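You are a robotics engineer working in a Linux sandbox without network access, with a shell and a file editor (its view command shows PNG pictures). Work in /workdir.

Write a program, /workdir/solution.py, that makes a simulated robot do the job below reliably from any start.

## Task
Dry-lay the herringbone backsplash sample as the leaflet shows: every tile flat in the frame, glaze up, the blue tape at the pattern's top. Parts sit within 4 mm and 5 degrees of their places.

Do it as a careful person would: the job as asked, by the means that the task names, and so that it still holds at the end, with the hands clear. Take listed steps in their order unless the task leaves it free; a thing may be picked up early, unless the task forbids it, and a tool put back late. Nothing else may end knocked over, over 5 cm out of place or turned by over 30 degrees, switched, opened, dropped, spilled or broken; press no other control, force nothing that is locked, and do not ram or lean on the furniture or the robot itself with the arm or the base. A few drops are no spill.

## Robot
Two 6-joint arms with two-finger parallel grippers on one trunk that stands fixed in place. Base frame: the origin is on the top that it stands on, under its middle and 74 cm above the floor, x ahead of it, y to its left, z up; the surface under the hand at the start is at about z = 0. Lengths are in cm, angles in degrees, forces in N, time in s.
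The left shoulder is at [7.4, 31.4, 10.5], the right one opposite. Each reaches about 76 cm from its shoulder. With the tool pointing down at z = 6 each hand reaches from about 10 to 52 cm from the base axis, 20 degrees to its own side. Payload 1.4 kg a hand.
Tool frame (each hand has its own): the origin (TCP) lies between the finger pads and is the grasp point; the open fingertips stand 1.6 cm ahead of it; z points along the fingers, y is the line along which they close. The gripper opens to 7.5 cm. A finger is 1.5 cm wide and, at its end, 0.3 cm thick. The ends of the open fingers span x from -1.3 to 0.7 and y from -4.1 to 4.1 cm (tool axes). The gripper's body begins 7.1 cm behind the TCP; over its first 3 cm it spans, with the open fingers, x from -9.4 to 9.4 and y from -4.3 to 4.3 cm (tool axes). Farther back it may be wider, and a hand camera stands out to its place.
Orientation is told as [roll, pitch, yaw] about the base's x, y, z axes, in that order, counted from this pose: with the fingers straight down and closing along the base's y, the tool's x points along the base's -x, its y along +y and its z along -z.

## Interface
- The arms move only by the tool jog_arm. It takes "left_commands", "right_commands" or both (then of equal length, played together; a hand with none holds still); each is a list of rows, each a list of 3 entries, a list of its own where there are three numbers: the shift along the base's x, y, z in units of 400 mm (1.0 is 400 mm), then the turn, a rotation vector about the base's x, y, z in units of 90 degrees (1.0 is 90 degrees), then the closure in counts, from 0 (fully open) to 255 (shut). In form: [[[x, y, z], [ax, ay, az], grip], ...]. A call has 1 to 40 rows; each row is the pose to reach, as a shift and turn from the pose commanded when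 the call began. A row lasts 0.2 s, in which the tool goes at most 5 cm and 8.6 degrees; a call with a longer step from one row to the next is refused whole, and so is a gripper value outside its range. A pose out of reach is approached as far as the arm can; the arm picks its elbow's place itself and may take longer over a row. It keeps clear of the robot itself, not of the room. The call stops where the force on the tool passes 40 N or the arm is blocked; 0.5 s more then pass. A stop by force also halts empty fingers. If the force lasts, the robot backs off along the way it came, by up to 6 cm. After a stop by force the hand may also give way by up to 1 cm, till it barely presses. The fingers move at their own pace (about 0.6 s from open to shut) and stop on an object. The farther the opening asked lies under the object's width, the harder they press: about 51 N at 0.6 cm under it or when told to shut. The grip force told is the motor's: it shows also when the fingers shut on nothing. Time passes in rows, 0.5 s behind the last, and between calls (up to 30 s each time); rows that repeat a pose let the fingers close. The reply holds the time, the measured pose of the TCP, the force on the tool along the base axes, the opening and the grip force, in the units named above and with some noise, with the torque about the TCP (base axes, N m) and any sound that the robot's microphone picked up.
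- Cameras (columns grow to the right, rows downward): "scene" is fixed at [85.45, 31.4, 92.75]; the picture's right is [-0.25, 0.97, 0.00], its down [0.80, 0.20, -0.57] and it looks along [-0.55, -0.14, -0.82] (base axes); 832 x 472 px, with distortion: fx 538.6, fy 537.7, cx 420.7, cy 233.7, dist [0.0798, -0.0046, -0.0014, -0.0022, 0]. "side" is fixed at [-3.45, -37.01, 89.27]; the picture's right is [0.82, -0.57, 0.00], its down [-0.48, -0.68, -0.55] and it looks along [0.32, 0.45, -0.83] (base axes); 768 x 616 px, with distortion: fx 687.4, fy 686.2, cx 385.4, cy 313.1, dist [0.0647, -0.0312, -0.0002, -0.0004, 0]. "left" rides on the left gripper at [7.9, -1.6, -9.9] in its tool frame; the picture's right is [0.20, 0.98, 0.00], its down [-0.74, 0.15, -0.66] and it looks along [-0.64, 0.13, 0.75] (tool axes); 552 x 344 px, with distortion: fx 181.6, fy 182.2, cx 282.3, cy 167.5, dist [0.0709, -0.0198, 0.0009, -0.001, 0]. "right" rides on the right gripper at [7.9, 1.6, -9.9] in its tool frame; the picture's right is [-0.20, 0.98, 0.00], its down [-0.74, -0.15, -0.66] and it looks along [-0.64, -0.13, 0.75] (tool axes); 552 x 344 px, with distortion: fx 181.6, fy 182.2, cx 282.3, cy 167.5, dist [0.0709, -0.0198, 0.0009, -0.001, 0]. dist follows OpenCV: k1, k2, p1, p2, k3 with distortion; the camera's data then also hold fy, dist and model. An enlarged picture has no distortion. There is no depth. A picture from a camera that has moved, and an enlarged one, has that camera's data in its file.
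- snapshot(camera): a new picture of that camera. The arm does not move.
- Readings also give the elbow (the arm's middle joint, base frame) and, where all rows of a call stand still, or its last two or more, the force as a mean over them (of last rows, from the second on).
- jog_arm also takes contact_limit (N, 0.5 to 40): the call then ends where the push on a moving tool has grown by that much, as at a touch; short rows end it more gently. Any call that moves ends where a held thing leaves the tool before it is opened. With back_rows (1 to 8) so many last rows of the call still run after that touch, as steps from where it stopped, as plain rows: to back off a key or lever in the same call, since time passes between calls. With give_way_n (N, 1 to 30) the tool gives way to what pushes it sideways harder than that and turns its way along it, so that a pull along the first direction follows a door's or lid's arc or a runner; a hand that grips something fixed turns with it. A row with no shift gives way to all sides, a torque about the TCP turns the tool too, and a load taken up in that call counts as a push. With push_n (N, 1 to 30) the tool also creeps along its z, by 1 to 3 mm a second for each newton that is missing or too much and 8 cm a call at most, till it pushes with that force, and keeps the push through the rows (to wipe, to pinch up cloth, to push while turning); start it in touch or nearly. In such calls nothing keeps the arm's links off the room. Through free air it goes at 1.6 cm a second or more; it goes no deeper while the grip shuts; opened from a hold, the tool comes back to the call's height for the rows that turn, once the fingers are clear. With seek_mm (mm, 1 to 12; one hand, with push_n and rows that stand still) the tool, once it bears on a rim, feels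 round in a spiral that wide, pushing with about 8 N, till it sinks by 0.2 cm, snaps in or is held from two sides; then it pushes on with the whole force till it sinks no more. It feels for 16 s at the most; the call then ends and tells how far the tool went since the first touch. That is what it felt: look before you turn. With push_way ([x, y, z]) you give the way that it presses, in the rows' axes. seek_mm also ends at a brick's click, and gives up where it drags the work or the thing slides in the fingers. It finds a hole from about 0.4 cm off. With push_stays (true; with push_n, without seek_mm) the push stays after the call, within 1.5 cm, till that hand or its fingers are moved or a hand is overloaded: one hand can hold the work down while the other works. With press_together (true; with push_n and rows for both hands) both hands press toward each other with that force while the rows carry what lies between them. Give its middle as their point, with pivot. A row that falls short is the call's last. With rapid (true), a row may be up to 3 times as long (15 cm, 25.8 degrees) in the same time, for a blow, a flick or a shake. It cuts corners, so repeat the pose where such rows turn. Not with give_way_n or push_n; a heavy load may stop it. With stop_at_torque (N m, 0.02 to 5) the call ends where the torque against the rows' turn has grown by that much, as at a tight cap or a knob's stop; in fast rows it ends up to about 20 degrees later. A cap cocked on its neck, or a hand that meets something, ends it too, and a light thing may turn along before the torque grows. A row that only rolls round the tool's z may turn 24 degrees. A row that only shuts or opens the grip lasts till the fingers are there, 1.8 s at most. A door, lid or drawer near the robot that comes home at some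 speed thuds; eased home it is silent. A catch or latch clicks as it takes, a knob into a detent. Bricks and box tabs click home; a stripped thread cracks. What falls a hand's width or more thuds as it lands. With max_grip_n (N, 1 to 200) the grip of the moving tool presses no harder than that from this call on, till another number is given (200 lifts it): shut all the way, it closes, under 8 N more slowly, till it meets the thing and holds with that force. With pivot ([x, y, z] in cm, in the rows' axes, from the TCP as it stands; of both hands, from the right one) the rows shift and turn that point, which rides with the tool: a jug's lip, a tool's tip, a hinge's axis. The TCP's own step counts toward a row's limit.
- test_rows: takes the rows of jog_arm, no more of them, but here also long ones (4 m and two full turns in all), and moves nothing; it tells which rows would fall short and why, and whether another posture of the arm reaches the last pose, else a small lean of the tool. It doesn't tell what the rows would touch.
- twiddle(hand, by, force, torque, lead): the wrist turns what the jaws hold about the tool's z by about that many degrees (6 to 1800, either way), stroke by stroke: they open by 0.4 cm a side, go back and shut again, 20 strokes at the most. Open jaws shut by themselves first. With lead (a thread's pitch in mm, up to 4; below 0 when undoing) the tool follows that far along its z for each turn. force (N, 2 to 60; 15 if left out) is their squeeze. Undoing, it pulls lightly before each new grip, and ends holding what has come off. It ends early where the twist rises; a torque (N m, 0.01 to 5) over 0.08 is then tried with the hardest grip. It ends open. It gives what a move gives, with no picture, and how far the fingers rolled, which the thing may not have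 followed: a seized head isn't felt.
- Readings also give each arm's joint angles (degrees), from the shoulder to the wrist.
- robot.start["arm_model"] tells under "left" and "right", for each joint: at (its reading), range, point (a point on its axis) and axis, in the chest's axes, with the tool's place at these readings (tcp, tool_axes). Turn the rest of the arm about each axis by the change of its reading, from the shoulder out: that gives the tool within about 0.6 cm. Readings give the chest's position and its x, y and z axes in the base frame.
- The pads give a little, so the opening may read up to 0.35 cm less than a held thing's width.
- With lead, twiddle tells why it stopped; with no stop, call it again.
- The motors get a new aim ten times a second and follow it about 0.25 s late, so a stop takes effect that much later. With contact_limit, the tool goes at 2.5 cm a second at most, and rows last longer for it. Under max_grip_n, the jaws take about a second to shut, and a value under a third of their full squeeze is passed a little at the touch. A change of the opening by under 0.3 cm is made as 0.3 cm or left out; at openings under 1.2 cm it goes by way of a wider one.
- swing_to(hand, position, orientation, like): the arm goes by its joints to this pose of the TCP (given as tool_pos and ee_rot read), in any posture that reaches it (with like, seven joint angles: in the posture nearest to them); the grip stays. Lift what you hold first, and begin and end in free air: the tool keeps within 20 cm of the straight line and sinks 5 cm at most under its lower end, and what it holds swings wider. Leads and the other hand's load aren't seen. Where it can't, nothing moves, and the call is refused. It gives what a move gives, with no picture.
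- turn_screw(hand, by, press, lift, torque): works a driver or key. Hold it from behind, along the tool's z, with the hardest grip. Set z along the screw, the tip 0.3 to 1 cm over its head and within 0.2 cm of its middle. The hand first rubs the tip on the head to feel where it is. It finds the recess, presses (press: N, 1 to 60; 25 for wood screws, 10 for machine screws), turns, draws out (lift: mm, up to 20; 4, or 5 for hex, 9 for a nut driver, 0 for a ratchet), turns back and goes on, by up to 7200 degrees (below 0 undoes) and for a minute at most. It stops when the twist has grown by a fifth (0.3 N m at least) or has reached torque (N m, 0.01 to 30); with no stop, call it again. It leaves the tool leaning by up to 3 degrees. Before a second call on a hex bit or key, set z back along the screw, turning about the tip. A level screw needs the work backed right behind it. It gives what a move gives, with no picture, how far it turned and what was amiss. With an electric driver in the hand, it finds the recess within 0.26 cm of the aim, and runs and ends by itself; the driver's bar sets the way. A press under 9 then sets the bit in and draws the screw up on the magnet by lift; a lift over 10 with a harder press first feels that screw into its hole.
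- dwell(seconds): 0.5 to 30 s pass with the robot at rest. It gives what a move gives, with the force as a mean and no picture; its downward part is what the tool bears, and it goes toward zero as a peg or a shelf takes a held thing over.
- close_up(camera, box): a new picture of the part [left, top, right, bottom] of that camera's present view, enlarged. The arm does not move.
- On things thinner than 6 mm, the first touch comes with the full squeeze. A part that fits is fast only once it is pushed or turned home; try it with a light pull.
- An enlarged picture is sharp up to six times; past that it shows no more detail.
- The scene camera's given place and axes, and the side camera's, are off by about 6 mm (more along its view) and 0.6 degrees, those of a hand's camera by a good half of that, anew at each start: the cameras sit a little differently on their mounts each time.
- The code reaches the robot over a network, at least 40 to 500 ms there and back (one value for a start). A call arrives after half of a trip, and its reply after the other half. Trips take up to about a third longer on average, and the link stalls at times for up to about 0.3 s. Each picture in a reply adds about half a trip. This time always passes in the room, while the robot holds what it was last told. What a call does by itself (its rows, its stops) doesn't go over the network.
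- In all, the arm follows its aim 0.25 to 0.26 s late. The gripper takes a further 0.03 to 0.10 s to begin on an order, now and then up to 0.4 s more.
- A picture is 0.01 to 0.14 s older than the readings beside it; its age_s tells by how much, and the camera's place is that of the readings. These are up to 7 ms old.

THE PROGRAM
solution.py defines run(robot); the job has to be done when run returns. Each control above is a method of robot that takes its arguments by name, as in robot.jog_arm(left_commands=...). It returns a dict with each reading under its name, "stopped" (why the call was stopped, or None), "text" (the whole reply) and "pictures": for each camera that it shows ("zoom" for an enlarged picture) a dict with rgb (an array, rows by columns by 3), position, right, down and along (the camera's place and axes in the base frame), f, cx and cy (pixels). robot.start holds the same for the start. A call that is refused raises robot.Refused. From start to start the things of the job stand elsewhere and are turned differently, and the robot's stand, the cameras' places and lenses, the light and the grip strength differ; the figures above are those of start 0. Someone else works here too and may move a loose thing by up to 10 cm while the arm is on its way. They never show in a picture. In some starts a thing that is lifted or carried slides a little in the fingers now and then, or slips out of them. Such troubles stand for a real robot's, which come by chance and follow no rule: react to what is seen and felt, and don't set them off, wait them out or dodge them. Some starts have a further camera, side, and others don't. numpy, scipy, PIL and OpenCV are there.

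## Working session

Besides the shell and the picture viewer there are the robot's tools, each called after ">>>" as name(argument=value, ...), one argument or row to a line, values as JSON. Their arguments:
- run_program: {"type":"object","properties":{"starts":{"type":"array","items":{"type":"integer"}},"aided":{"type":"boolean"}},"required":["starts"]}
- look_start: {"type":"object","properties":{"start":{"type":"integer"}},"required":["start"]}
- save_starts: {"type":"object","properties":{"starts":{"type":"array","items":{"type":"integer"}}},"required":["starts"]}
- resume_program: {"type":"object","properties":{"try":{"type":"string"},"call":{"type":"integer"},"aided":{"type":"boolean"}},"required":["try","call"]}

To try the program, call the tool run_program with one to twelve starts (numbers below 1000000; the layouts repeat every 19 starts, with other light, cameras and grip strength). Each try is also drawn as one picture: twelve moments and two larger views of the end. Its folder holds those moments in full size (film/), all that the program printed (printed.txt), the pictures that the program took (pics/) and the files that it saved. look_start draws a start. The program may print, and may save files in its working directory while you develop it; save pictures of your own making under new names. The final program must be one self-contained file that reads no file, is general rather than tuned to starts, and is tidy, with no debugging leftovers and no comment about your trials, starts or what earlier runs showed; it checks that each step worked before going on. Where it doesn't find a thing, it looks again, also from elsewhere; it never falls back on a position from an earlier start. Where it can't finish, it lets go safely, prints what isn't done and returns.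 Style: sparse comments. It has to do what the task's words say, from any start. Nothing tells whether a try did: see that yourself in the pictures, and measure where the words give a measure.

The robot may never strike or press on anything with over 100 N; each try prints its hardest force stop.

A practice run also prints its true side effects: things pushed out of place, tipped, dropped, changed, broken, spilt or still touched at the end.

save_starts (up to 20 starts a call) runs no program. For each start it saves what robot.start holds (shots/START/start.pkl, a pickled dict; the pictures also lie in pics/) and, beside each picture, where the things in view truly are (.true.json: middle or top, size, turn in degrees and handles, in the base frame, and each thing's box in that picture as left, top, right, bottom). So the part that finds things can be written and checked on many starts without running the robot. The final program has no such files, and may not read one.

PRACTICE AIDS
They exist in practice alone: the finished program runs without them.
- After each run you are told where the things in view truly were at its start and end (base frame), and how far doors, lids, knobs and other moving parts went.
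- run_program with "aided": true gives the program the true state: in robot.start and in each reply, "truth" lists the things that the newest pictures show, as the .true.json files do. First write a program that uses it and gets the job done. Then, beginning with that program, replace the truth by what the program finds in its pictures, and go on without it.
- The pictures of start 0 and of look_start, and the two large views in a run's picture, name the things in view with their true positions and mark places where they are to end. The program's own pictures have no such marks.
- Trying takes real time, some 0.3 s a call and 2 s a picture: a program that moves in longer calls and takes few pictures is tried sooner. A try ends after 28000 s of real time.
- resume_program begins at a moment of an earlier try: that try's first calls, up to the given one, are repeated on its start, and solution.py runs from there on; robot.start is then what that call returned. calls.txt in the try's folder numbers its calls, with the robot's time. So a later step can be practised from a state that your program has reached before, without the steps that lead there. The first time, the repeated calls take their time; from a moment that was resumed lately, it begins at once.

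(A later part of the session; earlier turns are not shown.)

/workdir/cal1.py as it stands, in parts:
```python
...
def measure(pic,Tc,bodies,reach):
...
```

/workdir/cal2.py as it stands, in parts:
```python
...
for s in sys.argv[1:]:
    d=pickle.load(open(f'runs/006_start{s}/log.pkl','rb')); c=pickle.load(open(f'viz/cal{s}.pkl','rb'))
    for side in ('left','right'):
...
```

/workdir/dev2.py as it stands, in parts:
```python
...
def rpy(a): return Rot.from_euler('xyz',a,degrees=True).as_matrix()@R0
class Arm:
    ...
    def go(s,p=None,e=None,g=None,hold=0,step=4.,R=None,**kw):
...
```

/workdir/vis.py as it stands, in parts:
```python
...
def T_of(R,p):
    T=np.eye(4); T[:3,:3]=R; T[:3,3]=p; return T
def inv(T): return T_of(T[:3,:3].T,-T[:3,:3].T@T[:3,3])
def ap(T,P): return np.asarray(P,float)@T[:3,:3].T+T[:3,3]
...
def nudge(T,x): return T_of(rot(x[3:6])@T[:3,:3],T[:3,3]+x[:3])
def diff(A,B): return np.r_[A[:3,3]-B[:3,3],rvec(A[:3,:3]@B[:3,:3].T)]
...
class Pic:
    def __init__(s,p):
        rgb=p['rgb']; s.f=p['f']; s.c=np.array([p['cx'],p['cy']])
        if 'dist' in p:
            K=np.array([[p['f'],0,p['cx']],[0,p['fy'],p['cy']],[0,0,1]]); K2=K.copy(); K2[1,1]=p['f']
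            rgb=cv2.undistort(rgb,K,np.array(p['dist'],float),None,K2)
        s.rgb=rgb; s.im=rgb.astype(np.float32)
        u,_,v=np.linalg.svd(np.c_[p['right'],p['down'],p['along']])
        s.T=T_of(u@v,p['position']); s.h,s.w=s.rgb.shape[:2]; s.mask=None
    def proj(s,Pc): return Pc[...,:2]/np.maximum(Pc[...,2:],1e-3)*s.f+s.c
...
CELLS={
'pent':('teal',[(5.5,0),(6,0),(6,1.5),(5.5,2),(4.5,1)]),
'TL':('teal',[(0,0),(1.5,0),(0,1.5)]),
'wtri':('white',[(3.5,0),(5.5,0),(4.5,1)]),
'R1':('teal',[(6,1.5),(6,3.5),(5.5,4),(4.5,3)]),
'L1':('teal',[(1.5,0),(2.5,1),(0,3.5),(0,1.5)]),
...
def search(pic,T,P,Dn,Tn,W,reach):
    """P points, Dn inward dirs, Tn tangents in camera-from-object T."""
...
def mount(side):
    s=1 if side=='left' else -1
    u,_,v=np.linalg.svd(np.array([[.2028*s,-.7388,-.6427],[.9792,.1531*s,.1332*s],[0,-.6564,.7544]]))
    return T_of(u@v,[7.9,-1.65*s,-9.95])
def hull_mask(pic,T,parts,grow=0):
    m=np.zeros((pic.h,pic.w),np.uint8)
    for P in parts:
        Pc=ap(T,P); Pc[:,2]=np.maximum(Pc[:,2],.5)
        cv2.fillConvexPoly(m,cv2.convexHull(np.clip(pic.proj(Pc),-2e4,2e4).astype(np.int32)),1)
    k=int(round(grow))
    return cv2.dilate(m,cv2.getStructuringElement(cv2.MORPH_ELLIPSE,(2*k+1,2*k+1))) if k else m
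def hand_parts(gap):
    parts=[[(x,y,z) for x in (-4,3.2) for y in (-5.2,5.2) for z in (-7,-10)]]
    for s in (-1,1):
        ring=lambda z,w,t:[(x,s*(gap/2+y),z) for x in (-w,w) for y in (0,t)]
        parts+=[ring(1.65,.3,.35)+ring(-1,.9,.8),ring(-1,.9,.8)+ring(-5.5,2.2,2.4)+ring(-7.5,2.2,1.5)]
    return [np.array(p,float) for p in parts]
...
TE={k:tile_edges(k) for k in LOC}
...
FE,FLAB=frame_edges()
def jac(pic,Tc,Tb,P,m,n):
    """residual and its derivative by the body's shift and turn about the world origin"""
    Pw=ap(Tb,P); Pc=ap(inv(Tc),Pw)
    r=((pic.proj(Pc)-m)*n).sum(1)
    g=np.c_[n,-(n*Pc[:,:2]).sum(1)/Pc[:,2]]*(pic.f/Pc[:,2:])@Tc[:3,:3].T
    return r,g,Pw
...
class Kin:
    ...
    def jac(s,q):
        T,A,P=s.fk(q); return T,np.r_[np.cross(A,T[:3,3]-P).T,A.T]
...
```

```bash
cd /workdir
cat > cal3.py <<'EOF'
from vis import *
import pickle,sys
from cal1 import measure
np.set_printoptions(precision=3,suppress=True,linewidth=190)
for s in sys.argv[1:]:
    d=pickle.load(open(f'runs/006_start{s}/log.pkl','rb')); c=pickle.load(open(f'viz/calb{s}.pkl','rb'))
    B=[list(b) for b in c['bodies']]; V=[(r,d['log'][i]) for i,r in enumerate(c['res']) if r['n']>200 and r['inl']>.75]
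    NS=9*3+8+2; nb=len(B); N=NS+6*nb+6*len(V); sh=np.zeros(NS)
    obs=[]
    for v,(r,l) in enumerate(V):
        M=mount(r['side'])
        for key in ('pic','zoom'):
            if key not in l: continue
            pic=Pic(l[key]); pic.mask=hull_mask(pic,inv(M),hand_parts(7.5),10*pic.f/188); 
            for i,idx,m,n,w in measure(pic,r['tool']@M,B,2*pic.f/188):
                if len(idx): obs.append((v,pic,key,i,idx,m,n))
            pic.im=pic.rgb=None
    for it in range(5):
        H=np.zeros((N,N)); b=np.zeros(N); st={}
        for v,pic,key,i,idx,m,n in obs:
            r=V[v][0]; M=mount(r['side']); k,T=B[i]; E=(FE if k=='frame' else TE[k])[idx]; Tc=r['tool']@M
            res,g,Pw=jac(pic,Tc,T,E[:,:3],m,n); gi=(g*(E[:,3:6]@T[:3,:3].T)).sum(1); gz=g[:,2]
            Js=np.zeros((len(idx),NS)); ar=np.arange(len(idx))
            if k=='frame':
                L=FLAB[idx]; Js[ar,L*3]=gi; Js[ar,L*3+1]=gz; Js[ar,L*3+2]=1; tag=L
            else:
                o=27+4*(CELLS[k][0]=='white'); cam=ap(inv(T),Tc[:3,3])-E[:,:3]; sl=-(cam*E[:,3:6]).sum(1)/cam[:,2]
                Js[:,o]=gi; Js[:,o+1]=gz*(sl>0); Js[:,o+2]=gz*(sl<=0); Js[:,o+3]=1; tag=np.full(len(idx),9+(CELLS[k][0]=='white'))
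            if key=='zoom': Js[:,35]=n[:,0]; Js[:,36]=n[:,1]
            res=res+Js@sh
            J=np.c_[Js,g,np.cross(Pw-T[:3,3],g),-g,-np.cross(Pw-r['tool'][:3,3],g)]
            I=np.r_[np.arange(NS),NS+6*i+np.arange(6),NS+6*nb+6*v+np.arange(6)]
            w=1/(1+(res/.4)**2); H[np.ix_(I,I)]+=J.T@(J*w[:,None]); b[I]-=J.T@(w*res)
            for t in np.unique(tag): st.setdefault((key,t),[]).append(res[tag==t])
        pr=np.r_[np.ones(NS)*4,np.tile([1,1,1e8,1e8,1e8,1],nb),np.full(6*len(V),1e-3)]
        fi=[i for i in range(nb) if B[i][0]=='frame'][0]; pr[NS+6*fi:NS+6*fi+6]=1e8
        b[:NS]-=4*sh
        x=np.linalg.solve(H+np.diag(pr),b); sh+=x[:NS]
        for i in range(nb): B[i][1]=nudge(B[i][1],x[NS+6*i:NS+6*i+6])
        for v in range(len(V)): V[v][0]['tool']=nudge(V[v][0]['tool'],x[NS+6*nb+6*v:][:6])
    print('start',s)
    for L,nm in enumerate(['tape out','tape in','side out','side in','side floor','end floor','tape end','bot out','bot in']): print('  ',nm.ljust(10),'inward,z,px',sh[3*L:3*L+3],'mad',[round(float(np.median(np.abs(np.concatenate(st[k,L])))),2) for k in ('pic','zoom') if (k,L) in st])
    print('   teal inward,z near,z far,px',sh[27:31],'white',sh[31:35],'zoomshift',sh[35:],[round(float(np.median(np.abs(np.concatenate(st[k,L])))),2) for k in ('pic','zoom') for L in (9,10)])
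    c['res']=[r for r in c['res']]; c['bodies']=B
    pickle.dump(c,open(f'viz/calc{s}.pkl','wb'))
EOF
(OMP_NUM_THREADS=1 python3 cal3.py 1 > viz/o1 & OMP_NUM_THREADS=1 python3 cal3.py 10 6; wait; cat viz/o1)
sed -e "s/viz\/cal{s}/viz\/calc{s}/" -e "/^        for i,r in enumerate(Rs):/,+2d" -e "/pickle.dump/d" -e "s/^SETS=.*/SETS={'+sag':list(range(16)),'+base':list(range(16))+list(range(25,31)),'all':list(range(31))}/" cal2.py > cal2b.py; OMP_NUM_THREADS=1 python3 cal2b.py 1 10 6 | grep -v '+sag'
```

```text
start 10
   tape out   inward,z,px [ 0.143  0.071 -0.233] mad [0.13, 0.11]
   tape in    inward,z,px [0.045 0.03  0.276] mad [0.1, 0.12]
   side out   inward,z,px [-0.001 -0.099 -0.043] mad [0.11, 0.14]
   side in    inward,z,px [-0.014 -0.081 -0.006] mad [0.1, 0.16]
   side floor inward,z,px [0.009 0.247 0.271] mad [0.12, 0.14]
   end floor  inward,z,px [-0.013  0.416 -0.287] mad [0.16, 0.23]
   tape end   inward,z,px [ 0.085 -0.03   0.112] mad [0.11, 0.08]
   bot out    inward,z,px [ 0.062 -0.081 -0.   ] mad [0.09, 0.19]
   bot in     inward,z,px [-0.05  -0.065 -0.317] mad [0.09, 0.09]
   teal inward,z near,z far,px [ 0.001 -0.246 -0.03   0.223] white [-0.009 -0.054 -0.078 -0.311] zoomshift [0.34  0.356] [0.13, 0.09, 0.18, 0.16]
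start 6
   tape out   inward,z,px [ 0.057  0.012 -0.009] mad [0.12, 0.18]
   tape in    inward,z,px [ 0.086  0.012 -0.046] mad [0.1, 0.17]
   side out   inward,z,px [-0.031 -0.087 -0.262] mad [0.14, 0.17]
   side in    inward,z,px [ 0.021 -0.052  0.031] mad [0.13, 0.12]
   side floor inward,z,px [0.031 0.292 0.362] mad [0.14, 0.11]
   end floor  inward,z,px [ 0.047  0.29  -0.028] mad [0.15, 0.12]
   tape end   inward,z,px [ 0.05  -0.037 -0.055] mad [0.1]
   bot out    inward,z,px [-0.007 -0.033  0.252] mad [0.08, 0.33]
   bot in     inward,z,px [ 0.01  -0.036 -0.211] mad [0.13, 0.21]
   teal inward,z near,z far,px [-0.002 -0.234 -0.04   0.203] white [-0.002 -0.023 -0.064 -0.409] zoomshift [0.351 0.439] [0.13, 0.1, 0.23, 0.14]
start 1
   tape out   inward,z,px [ 0.198  0.103 -0.407] mad [0.15, 0.23]
   tape in    inward,z,px [-0.013  0.04   0.591] mad [0.13, 0.17]
   side out   inward,z,px [-0.013 -0.091 -0.058] mad [0.11, 0.14]
   side in    inward,z,px [ 0.007 -0.084 -0.108] mad [0.13, 0.17]
   side floor inward,z,px [0.019 0.207 0.485] mad [0.11, 0.12]
   end floor  inward,z,px [-0.08   0.443  0.019] mad [0.12, 0.19]
   tape end   inward,z,px [ 0.067 -0.02   0.137] mad [0.13, 0.21]
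   bot out    inward,z,px [ 0.089 -0.066  0.052] mad [0.1, 0.18]
   bot in     inward,z,px [-0.078 -0.105 -0.377] mad [0.13, 0.18]
   teal inward,z near,z far,px [-0.01  -0.25  -0.047  0.175] white [-0.006 -0.037 -0.095 -0.396] zoomshift [0.351 0.336] [0.14, 0.11, 0.22, 0.17]
1 left 43 52 ik-q [0.23 0.24 0.32 0.34 0.25 0.3 ]
   +base  mm [0.48 0.64 0.38] deg [0.14 0.13 0.15] 
   all    mm [0.41 0.44 0.33] deg [0.16 0.11 0.08] 
       off [ 0.05 -0.61 -0.63  2.96  1.4  -6.02] mnt [ 0.1   0.31 -0.09] [0.1  0.01 0.04] sag [0.12 0.36 0.87 1.7 ] 
       play [-0.11 -0.   -0.   -0.02 -0.07 -0.02] sc [-0.08  0.04 -0.51] base [ 1.25 -0.58 -0.26] [ 0.05  0.2  -0.2 ]
1 right 26 32 ik-q [0.15 0.15 0.15 0.12 0.24 0.23]
   +base  mm [0.62 0.47 0.41] deg [0.06 0.16 0.19] 
   all    mm [0.26 0.25 0.39] deg [0.09 0.16 0.12] 
       off [-0.12 -0.46  0.48 -2.48 -0.72  2.08] mnt [ 0.3   0.21 -0.26] [-0.38 -0.19  0.02] sag [0.27 0.51 0.09 1.97] 
       play [-0.11  0.    0.   -0.   -0.05 -0.04] sc [ 0.37 -0.07 -0.22] base [-0.46 -0.25  0.04] [-0.28 -0.82 -0.16]
10 left 44 52 ik-q [0.14 0.16 0.26 0.16 0.27 0.17]
   +base  mm [0.37 0.69 0.24] deg [0.1  0.13 0.19] 
   all    mm [0.33 0.38 0.27] deg [0.11 0.1  0.06] 
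       off [ 0.02 -0.03 -0.04  2.48  0.85 -0.64] mnt [ 0.25 -0.09 -0.17] [0.24 0.1  0.02] sag [ 0.63 -0.14  0.83  1.73] 
       play [-0.11 -0.    0.   -0.03 -0.05 -0.01] sc [ 0.06  0.   -0.32] base [ 1.3  -0.14 -0.29] [ 0.06 -0.26 -0.18]
10 right 21 32 ik-q [0.22 0.34 0.33 0.21 0.25 0.14]
   +base  mm [0.27 0.37 0.34] deg [0.07 0.08 0.15] 
   all    mm [0.22 0.26 0.34] deg [0.06 0.06 0.1 ] 
       off [ 0.83 -0.52 -0.28 -3.76  1.63  1.37] mnt [-0.11 -0.21 -0.15] [-0.06  0.16  0.05] sag [0.26 0.34 0.07 0.03] 
       play [-0.05  0.    0.01 -0.   -0.02 -0.04] sc [-0.09  0.02 -0.22] base [-1.52  0.    0.05] [-0.07 -0.17 -0.15]
6 left 13 32 ik-q [0.14 0.23 0.24 0.18 0.15 0.14]
   +base  mm [0.59 0.91 0.7 ] deg [0.07 0.1  0.2 ] 
   all    mm [0.33 0.32 0.69] deg [0.07 0.15 0.05] 
       off [ 0.56  0.21 -0.26 -0.94  0.7  -1.08] mnt [-0.28  0.32  0.02] [ 0.04 -0.12  0.  ] sag [-0.03  0.21  0.85  0.85] 
       play [-0.11 -0.    0.01 -0.01 -0.04  0.02] sc [-0.41  0.01  0.31] base [-0.03 -0.08 -0.09] [ 0.32 -0.37 -0.  ]
6 right 45 52 ik-q [0.13 0.21 0.25 0.22 0.15 0.17]
   +base  mm [0.33 0.5  0.3 ] deg [0.1  0.11 0.2 ] 
   all    mm [0.35 0.45 0.28] deg [0.08 0.09 0.1 ] 
       off [ 0.1   1.02 -0.85  2.56  0.06 -0.03] mnt [0.19 0.01 0.11] [ 0.06  0.42 -0.  ] sag [0.19 0.26 0.62 1.44] 
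       play [-0.07 -0.    0.01 -0.02 -0.03 -0.03] sc [ 0.25 -0.12 -0.94] base [ 1.15 -0.2  -0.42] [ 0.17 -1.61  0.13]
```

```bash
cd /workdir
cat dev2.py > solution.py; cat >> solution.py <<'EOF'
def run(robot):
    A=Arm(robot,'left'); B=Arm(robot,'right')
    B.go([24,-50,12],[0,0,0])
    S=robot.start['pictures']['scene']
    out={}
    p=np.array([32,4,20.]); v=p-S['position']; v/=np.linalg.norm(v)
    z=np.cross(v,[0,0,1.]); z/=np.linalg.norm(z)
    A.go([30,15,14],[0,0,-30]); A.go([30,12,20],[0,-40,-40])
    def shot(tag):
        d=np.array(A.r['left_tool_pos'])-rpy(A.r['left_ee_rot'])[:,2]*2-S['position']
        u=S['cx']+S['f']*(d@S['right'])/(d@S['along']); w=S['cy']+S['f']*(d@S['down'])/(d@S['along'])
        out[tag]=dict(pic=robot.close_up(camera='scene',box=[u-70,w-40,u+70,w+40])['pictures']['zoom'],r={k:x for k,x in A.r.items() if k not in('pictures','truth')},short=A.short)
    for tag,R in (('x',np.c_[v,np.cross(z,v),z]),('y',np.c_[np.cross(-v,z),-v,z]),('y2',np.c_[np.cross(v,z),v,z])):
        A.go(p,R=R,g=0,hold=2); shot(tag)
        A.go(g=200,hold=2); shot(tag+'c')
        if tag=='y': A.go(p,R=np.c_[v,np.cross(z,v),z])
    pickle.dump(out,open('log.pkl','wb'))
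EOF
```

```text
(no output)
```

>>> run_program(
  starts=[8],
)

```text
start 8: the program ran to its end; ended at 24 s after 16 calls; force stops 0; side effects: none; picture: runs/007_start8/film.png
truly, at the start (base frame, cm): tile sample frame middle [31.9, 15.8, 2.1], turned -91.0 degrees; white triangle tile middle [25.8, 52.0, 1.4], turned -17.0 degrees; teal triangle tile middle [49.5, 52.0, 1.4], turned 53.0 degrees; teal cut tile middle [35.1, -25.3, 1.4], turned 141.0 degrees; white cut tile middle [36.4, 38.8, 1.4], turned -91.0 degrees; teal cut tile middle [35.5, -6.2, 1.4], turned -91.0 degrees; teal cut tile middle [43.5, -3.9, 1.4], turned -91.0 degrees; white whole tile middle [28.4, 39.1, 1.4], turned -91.0 degrees; teal cut tile middle [20.4, 37.9, 1.4], turned -91.0 degrees; teal cut tile middle [47.6, -14.5, 1.4], turned -175.0 degrees; white whole tile middle [27.5, -7.4, 1.4], turned -91.0 degrees; teal cut tile middle [19.5, -5.3, 1.4], turned -91.0 degrees; white cut tile middle [44.4, 36.2, 1.4], turned -91.0 degrees; teal triangle tile middle [22.1, -24.1, 1.4], turned -173.0 degrees; teal triangle tile middle [35.6, 55.2, 1.4], turned 156.0 degrees; tile parts board middle [31.9, 15.8, 0.5], turned -91.0 degrees
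truly, at the end (base frame, cm): tile sample frame middle [31.9, 15.8, 2.1], turned -91.0 degrees; white triangle tile middle [25.8, 52.0, 1.4], turned -17.0 degrees; teal triangle tile middle [49.5, 52.0, 1.4], turned 53.0 degrees; teal cut tile middle [35.1, -25.3, 1.4], turned 141.0 degrees; white cut tile middle [36.4, 38.8, 1.4], turned -91.0 degrees; teal cut tile middle [35.5, -6.2, 1.4], turned -91.0 degrees; teal cut tile middle [43.5, -3.9, 1.4], turned -91.0 degrees; white whole tile middle [28.4, 39.1, 1.4], turned -91.0 degrees; teal cut tile middle [20.4, 37.9, 1.4], turned -91.0 degrees; teal cut tile middle [47.6, -14.5, 1.4], turned -175.0 degrees; white whole tile middle [27.5, -7.4, 1.4], turned -91.0 degrees; teal cut tile middle [19.5, -5.3, 1.4], turned -91.0 degrees; white cut tile middle [44.4, 36.2, 1.4], turned -91.0 degrees; teal triangle tile middle [22.1, -24.1, 1.4], turned -173.0 degrees; teal triangle tile middle [35.6, 55.2, 1.4], turned 156.0 degrees; tile parts board middle [31.9, 15.8, 0.5], turned -91.0 degrees
```

```bash
cd /workdir; python3 -c "
from vis import *
import pickle
L=pickle.load(open('runs/007_start8/log.pkl','rb'))
g=[]
for k in ('x','y','yc','y2'):
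    l=L[k]; pic=Pic(l['pic']); T=T_of(rpy(l['r']['left_ee_rot']),l['r']['left_tool_pos']); print(k,l['short'],l['r']['left_joint angles'],pic.f)
    im=np.clip(pic.im[...,::-1]*1.8,0,255).astype(np.uint8).copy()
    C=inv(pic.T)@T
    o=pic.proj(ap(C,[[0,0,0],[2,0,0],[0,2,0],[0,0,2]])).astype(int)
    for i,c in enumerate([(0,0,255),(0,255,0),(255,0,0)]): cv2.line(im,tuple(o[0]),tuple(o[i+1]),c,1)
    g.append(im)
cv2.imwrite('viz/z.png',np.vstack([np.hstack(g[:2]),np.hstack(g[2:])]))
"
```

```text
x False [45.4, -28.5, 0.0, 155.7, -36.9, 81.7, -37.5] 3421.7
y True [48.8, -16.0, 0.0, 165.4, -59.4, 85.2, -117.4] 3421.7
yc False [48.7, -16.2, 0.0, 165.4, -59.2, 84.8, -117.7] 3421.7
y2 False [29.4, -21.9, 0.0, 154.5, -42.4, 66.1, 51.8] 3421.7
```

View /workdir/viz/z.png

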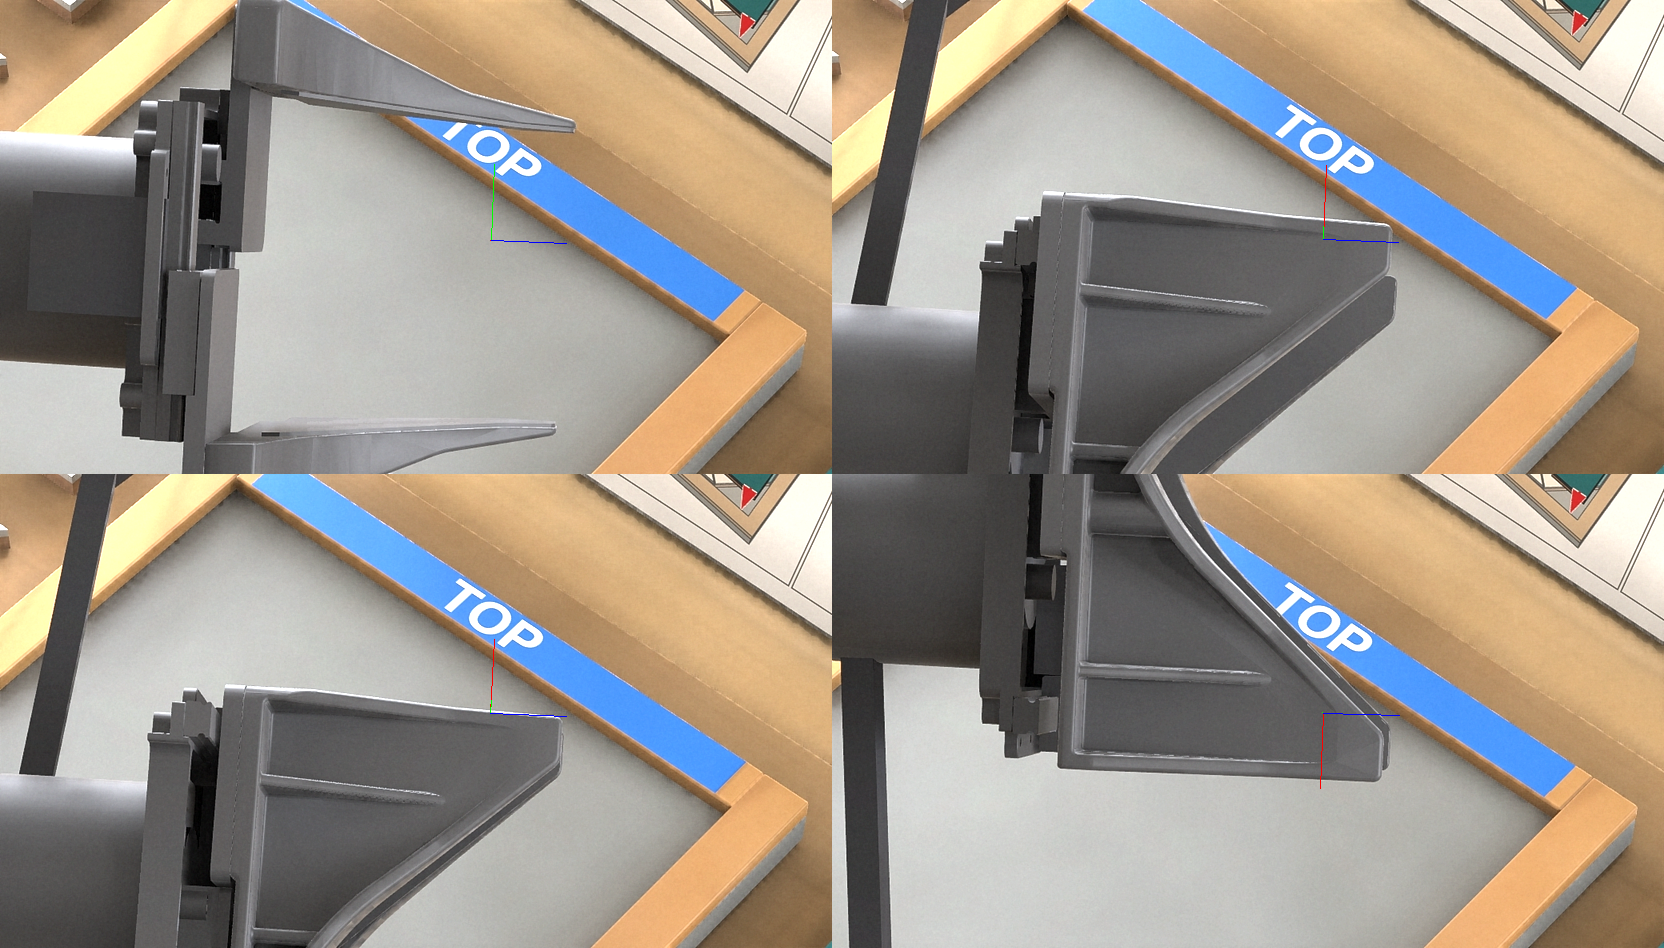

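```bash
cd /workdir
sed -i "s/s.c=np.array(\[p\['cx'\],p\['cy'\]\])/s.c=np.array([p['cx'],p['cy']])-.5/" vis.py
cat > cal4.py <<'EOF'
from vis import *
import pickle,itertools
from scipy.optimize import least_squares
np.set_printoptions(precision=3,suppress=True,linewidth=190)
DK=[-.4,-.4,-.1]
def fing(gap,sh,camy):
    t0,t1,xa,xb,ze=sh; E=[]
    for s in (-1,1):
        y=s*gap/2
        E.append(seg((.6,y+s*t0,1.3),(.65,y+s*t1,-.9),(0,-s,0),DK,.15,0))
        if s*(y-camy)>1: E.append(seg((xa,y,.9),(xb,y,-1.6),(1,0,0),DK,.2,0))
        E.append(seg((.5,y+s*.08,ze),(.5,y+s*.2,ze),(0,0,-1),DK,.03,0))
    return np.concatenate(E)
sh=np.array([.3,.62,-1.2,-3.4,1.55])
def coarse(pic,M,gap):
    E=fing(gap,sh,M[1,3]); f=cv2.GaussianBlur(pic.im@np.array(DK,np.float32),(0,0),1.5); best=(-1e9,)
    for d in itertools.product(np.arange(-.9,.91,.1),np.arange(-.9,.91,.1),(-.4,0,.4)):
        Mi=M@T_of(np.eye(3),d); C=inv(Mi); a=pic.proj(ap(C,E[:,:3]+.12*E[:,3:6])); b=pic.proj(ap(C,E[:,:3]-.12*E[:,3:6]))
        v=lambda q: f[np.clip(q[:,1].round().astype(int),0,pic.h-1),np.clip(q[:,0].round().astype(int),0,pic.w-1)]
        s=np.clip(v(a)-v(b),-20,20).sum()
        if s>best[0]: best=(s,Mi)
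    return best[1]
G=[]
for s in (8,1,6):
    d=pickle.load(open(f'runs/004_start{s}/log.pkl','rb')); side=d['side']
    G.append([f'{s}{side}',side,[(Pic(l['zoom']),l['r'][side+'_finger_gap']) for l in d['log'] if 'zoom' in l][:6]])
for g in G: g.append(coarse(g[2][0][0],mount(g[1]),7.49))
for reach in (5,3,2,2):
    obs=[]
    for gi,(nm,side,pics,M) in enumerate(G):
        for pic,gap in pics:
            E=fing(gap,sh,mount(side)[1,3]); idx,m,n,w=search(pic,inv(M),E[:,:3],E[:,3:6],E[:,6:9],E[:,9:12],reach); obs.append((gi,pic,gap,idx,m,n))
    def f(x):
        r=[]
        for gi,pic,gap,idx,m,n in obs:
            M=nudge(mount(G[gi][1]),x[5+6*gi:11+6*gi]); E=fing(gap,np.r_[x[:4],1.55],mount(G[gi][1])[1,3])
            r.append(((pic.proj(ap(inv(M),E[idx,:3]))-m)*n).sum(1)) if len(E)>idx.max() else None
        return np.r_[np.concatenate(r),x[5:]/np.tile([.3]*3+[.006]*3,len(G)),x[4]-1.55]
    import vis
    def seg(a,b,dn,w,step=.5,m=.4):
        a,b=np.array(a,float),np.array(b,float); t=(b-a)/np.linalg.norm(b-a); k=np.linspace(0,1,4 if step<.05 else 14)
        return np.c_[a+k[:,None]*(b-a),np.tile(np.r_[dn,t,w],(len(k),1))]
    if reach==5: continue
    o=least_squares(f,np.r_[sh,np.concatenate([diff(g[3],mount(g[1])) for g in G])],loss='cauchy',f_scale=.5)
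    sh=o.x[:5]
    for gi,g in enumerate(G): g[3]=nudge(mount(g[1]),o.x[5+6*gi:11+6*gi])
    print(reach,sh,np.median(np.abs(o.fun)),(np.abs(o.fun)>1).mean())
ims=[]
for nm,side,pics,M in G:
    e=diff(M,mount(side)); 
    tw=lg=T_of(np.eye(3),[0,0,0]); dl=M@inv(mount(side))
    print(nm,'cam shift',e[:3],np.degrees(e[3:]),'as tool offset',dl[:3,3])
    for pic,gap in (pics[0],pics[4]):
        im=cv2.resize(np.clip(pic.im[110:,:,::-1]*2,0,255).astype(np.uint8),None,fx=1.5,fy=1.5)
        for q in (pic.proj(ap(inv(M),fing(gap,sh,mount(side)[1,3])[:,:3]))-[0,110]+.5)*1.5-.5: cv2.circle(im,tuple((q*8).astype(int)),8,(0,0,255),-1,shift=3)
        ims.append(im)
cv2.imwrite('viz/z.png',np.vstack([np.hstack(ims[i*2:i*2+2]) for i in (0,2)]))
EOF
python3 cal4.py
```

```text
3 [ 0.301  0.669 -0.938 -2.779  1.55 ] 0.16222820832253115 0.022756005056890013
2 [ 0.304  0.676 -0.96  -2.846  1.55 ] 0.17993317488074217 0.026030368763557483
2 [ 0.303  0.677 -0.961 -2.839  1.55 ] 0.17693245868119079 0.026172300981461286
8left cam shift [ 0.675  0.282 -0.392] [-0.05  -0.236 -0.151] as tool offset [ 0.638  0.312 -0.426]
1left cam shift [ 0.244  0.362 -0.11 ] [ 0.175 -0.487  0.194] as tool offset [ 0.155  0.305 -0.172]
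6right cam shift [ 0.229 -0.02  -0.13 ] [-0.106 -0.019  0.171] as tool offset [ 0.231 -0.025 -0.129]
```

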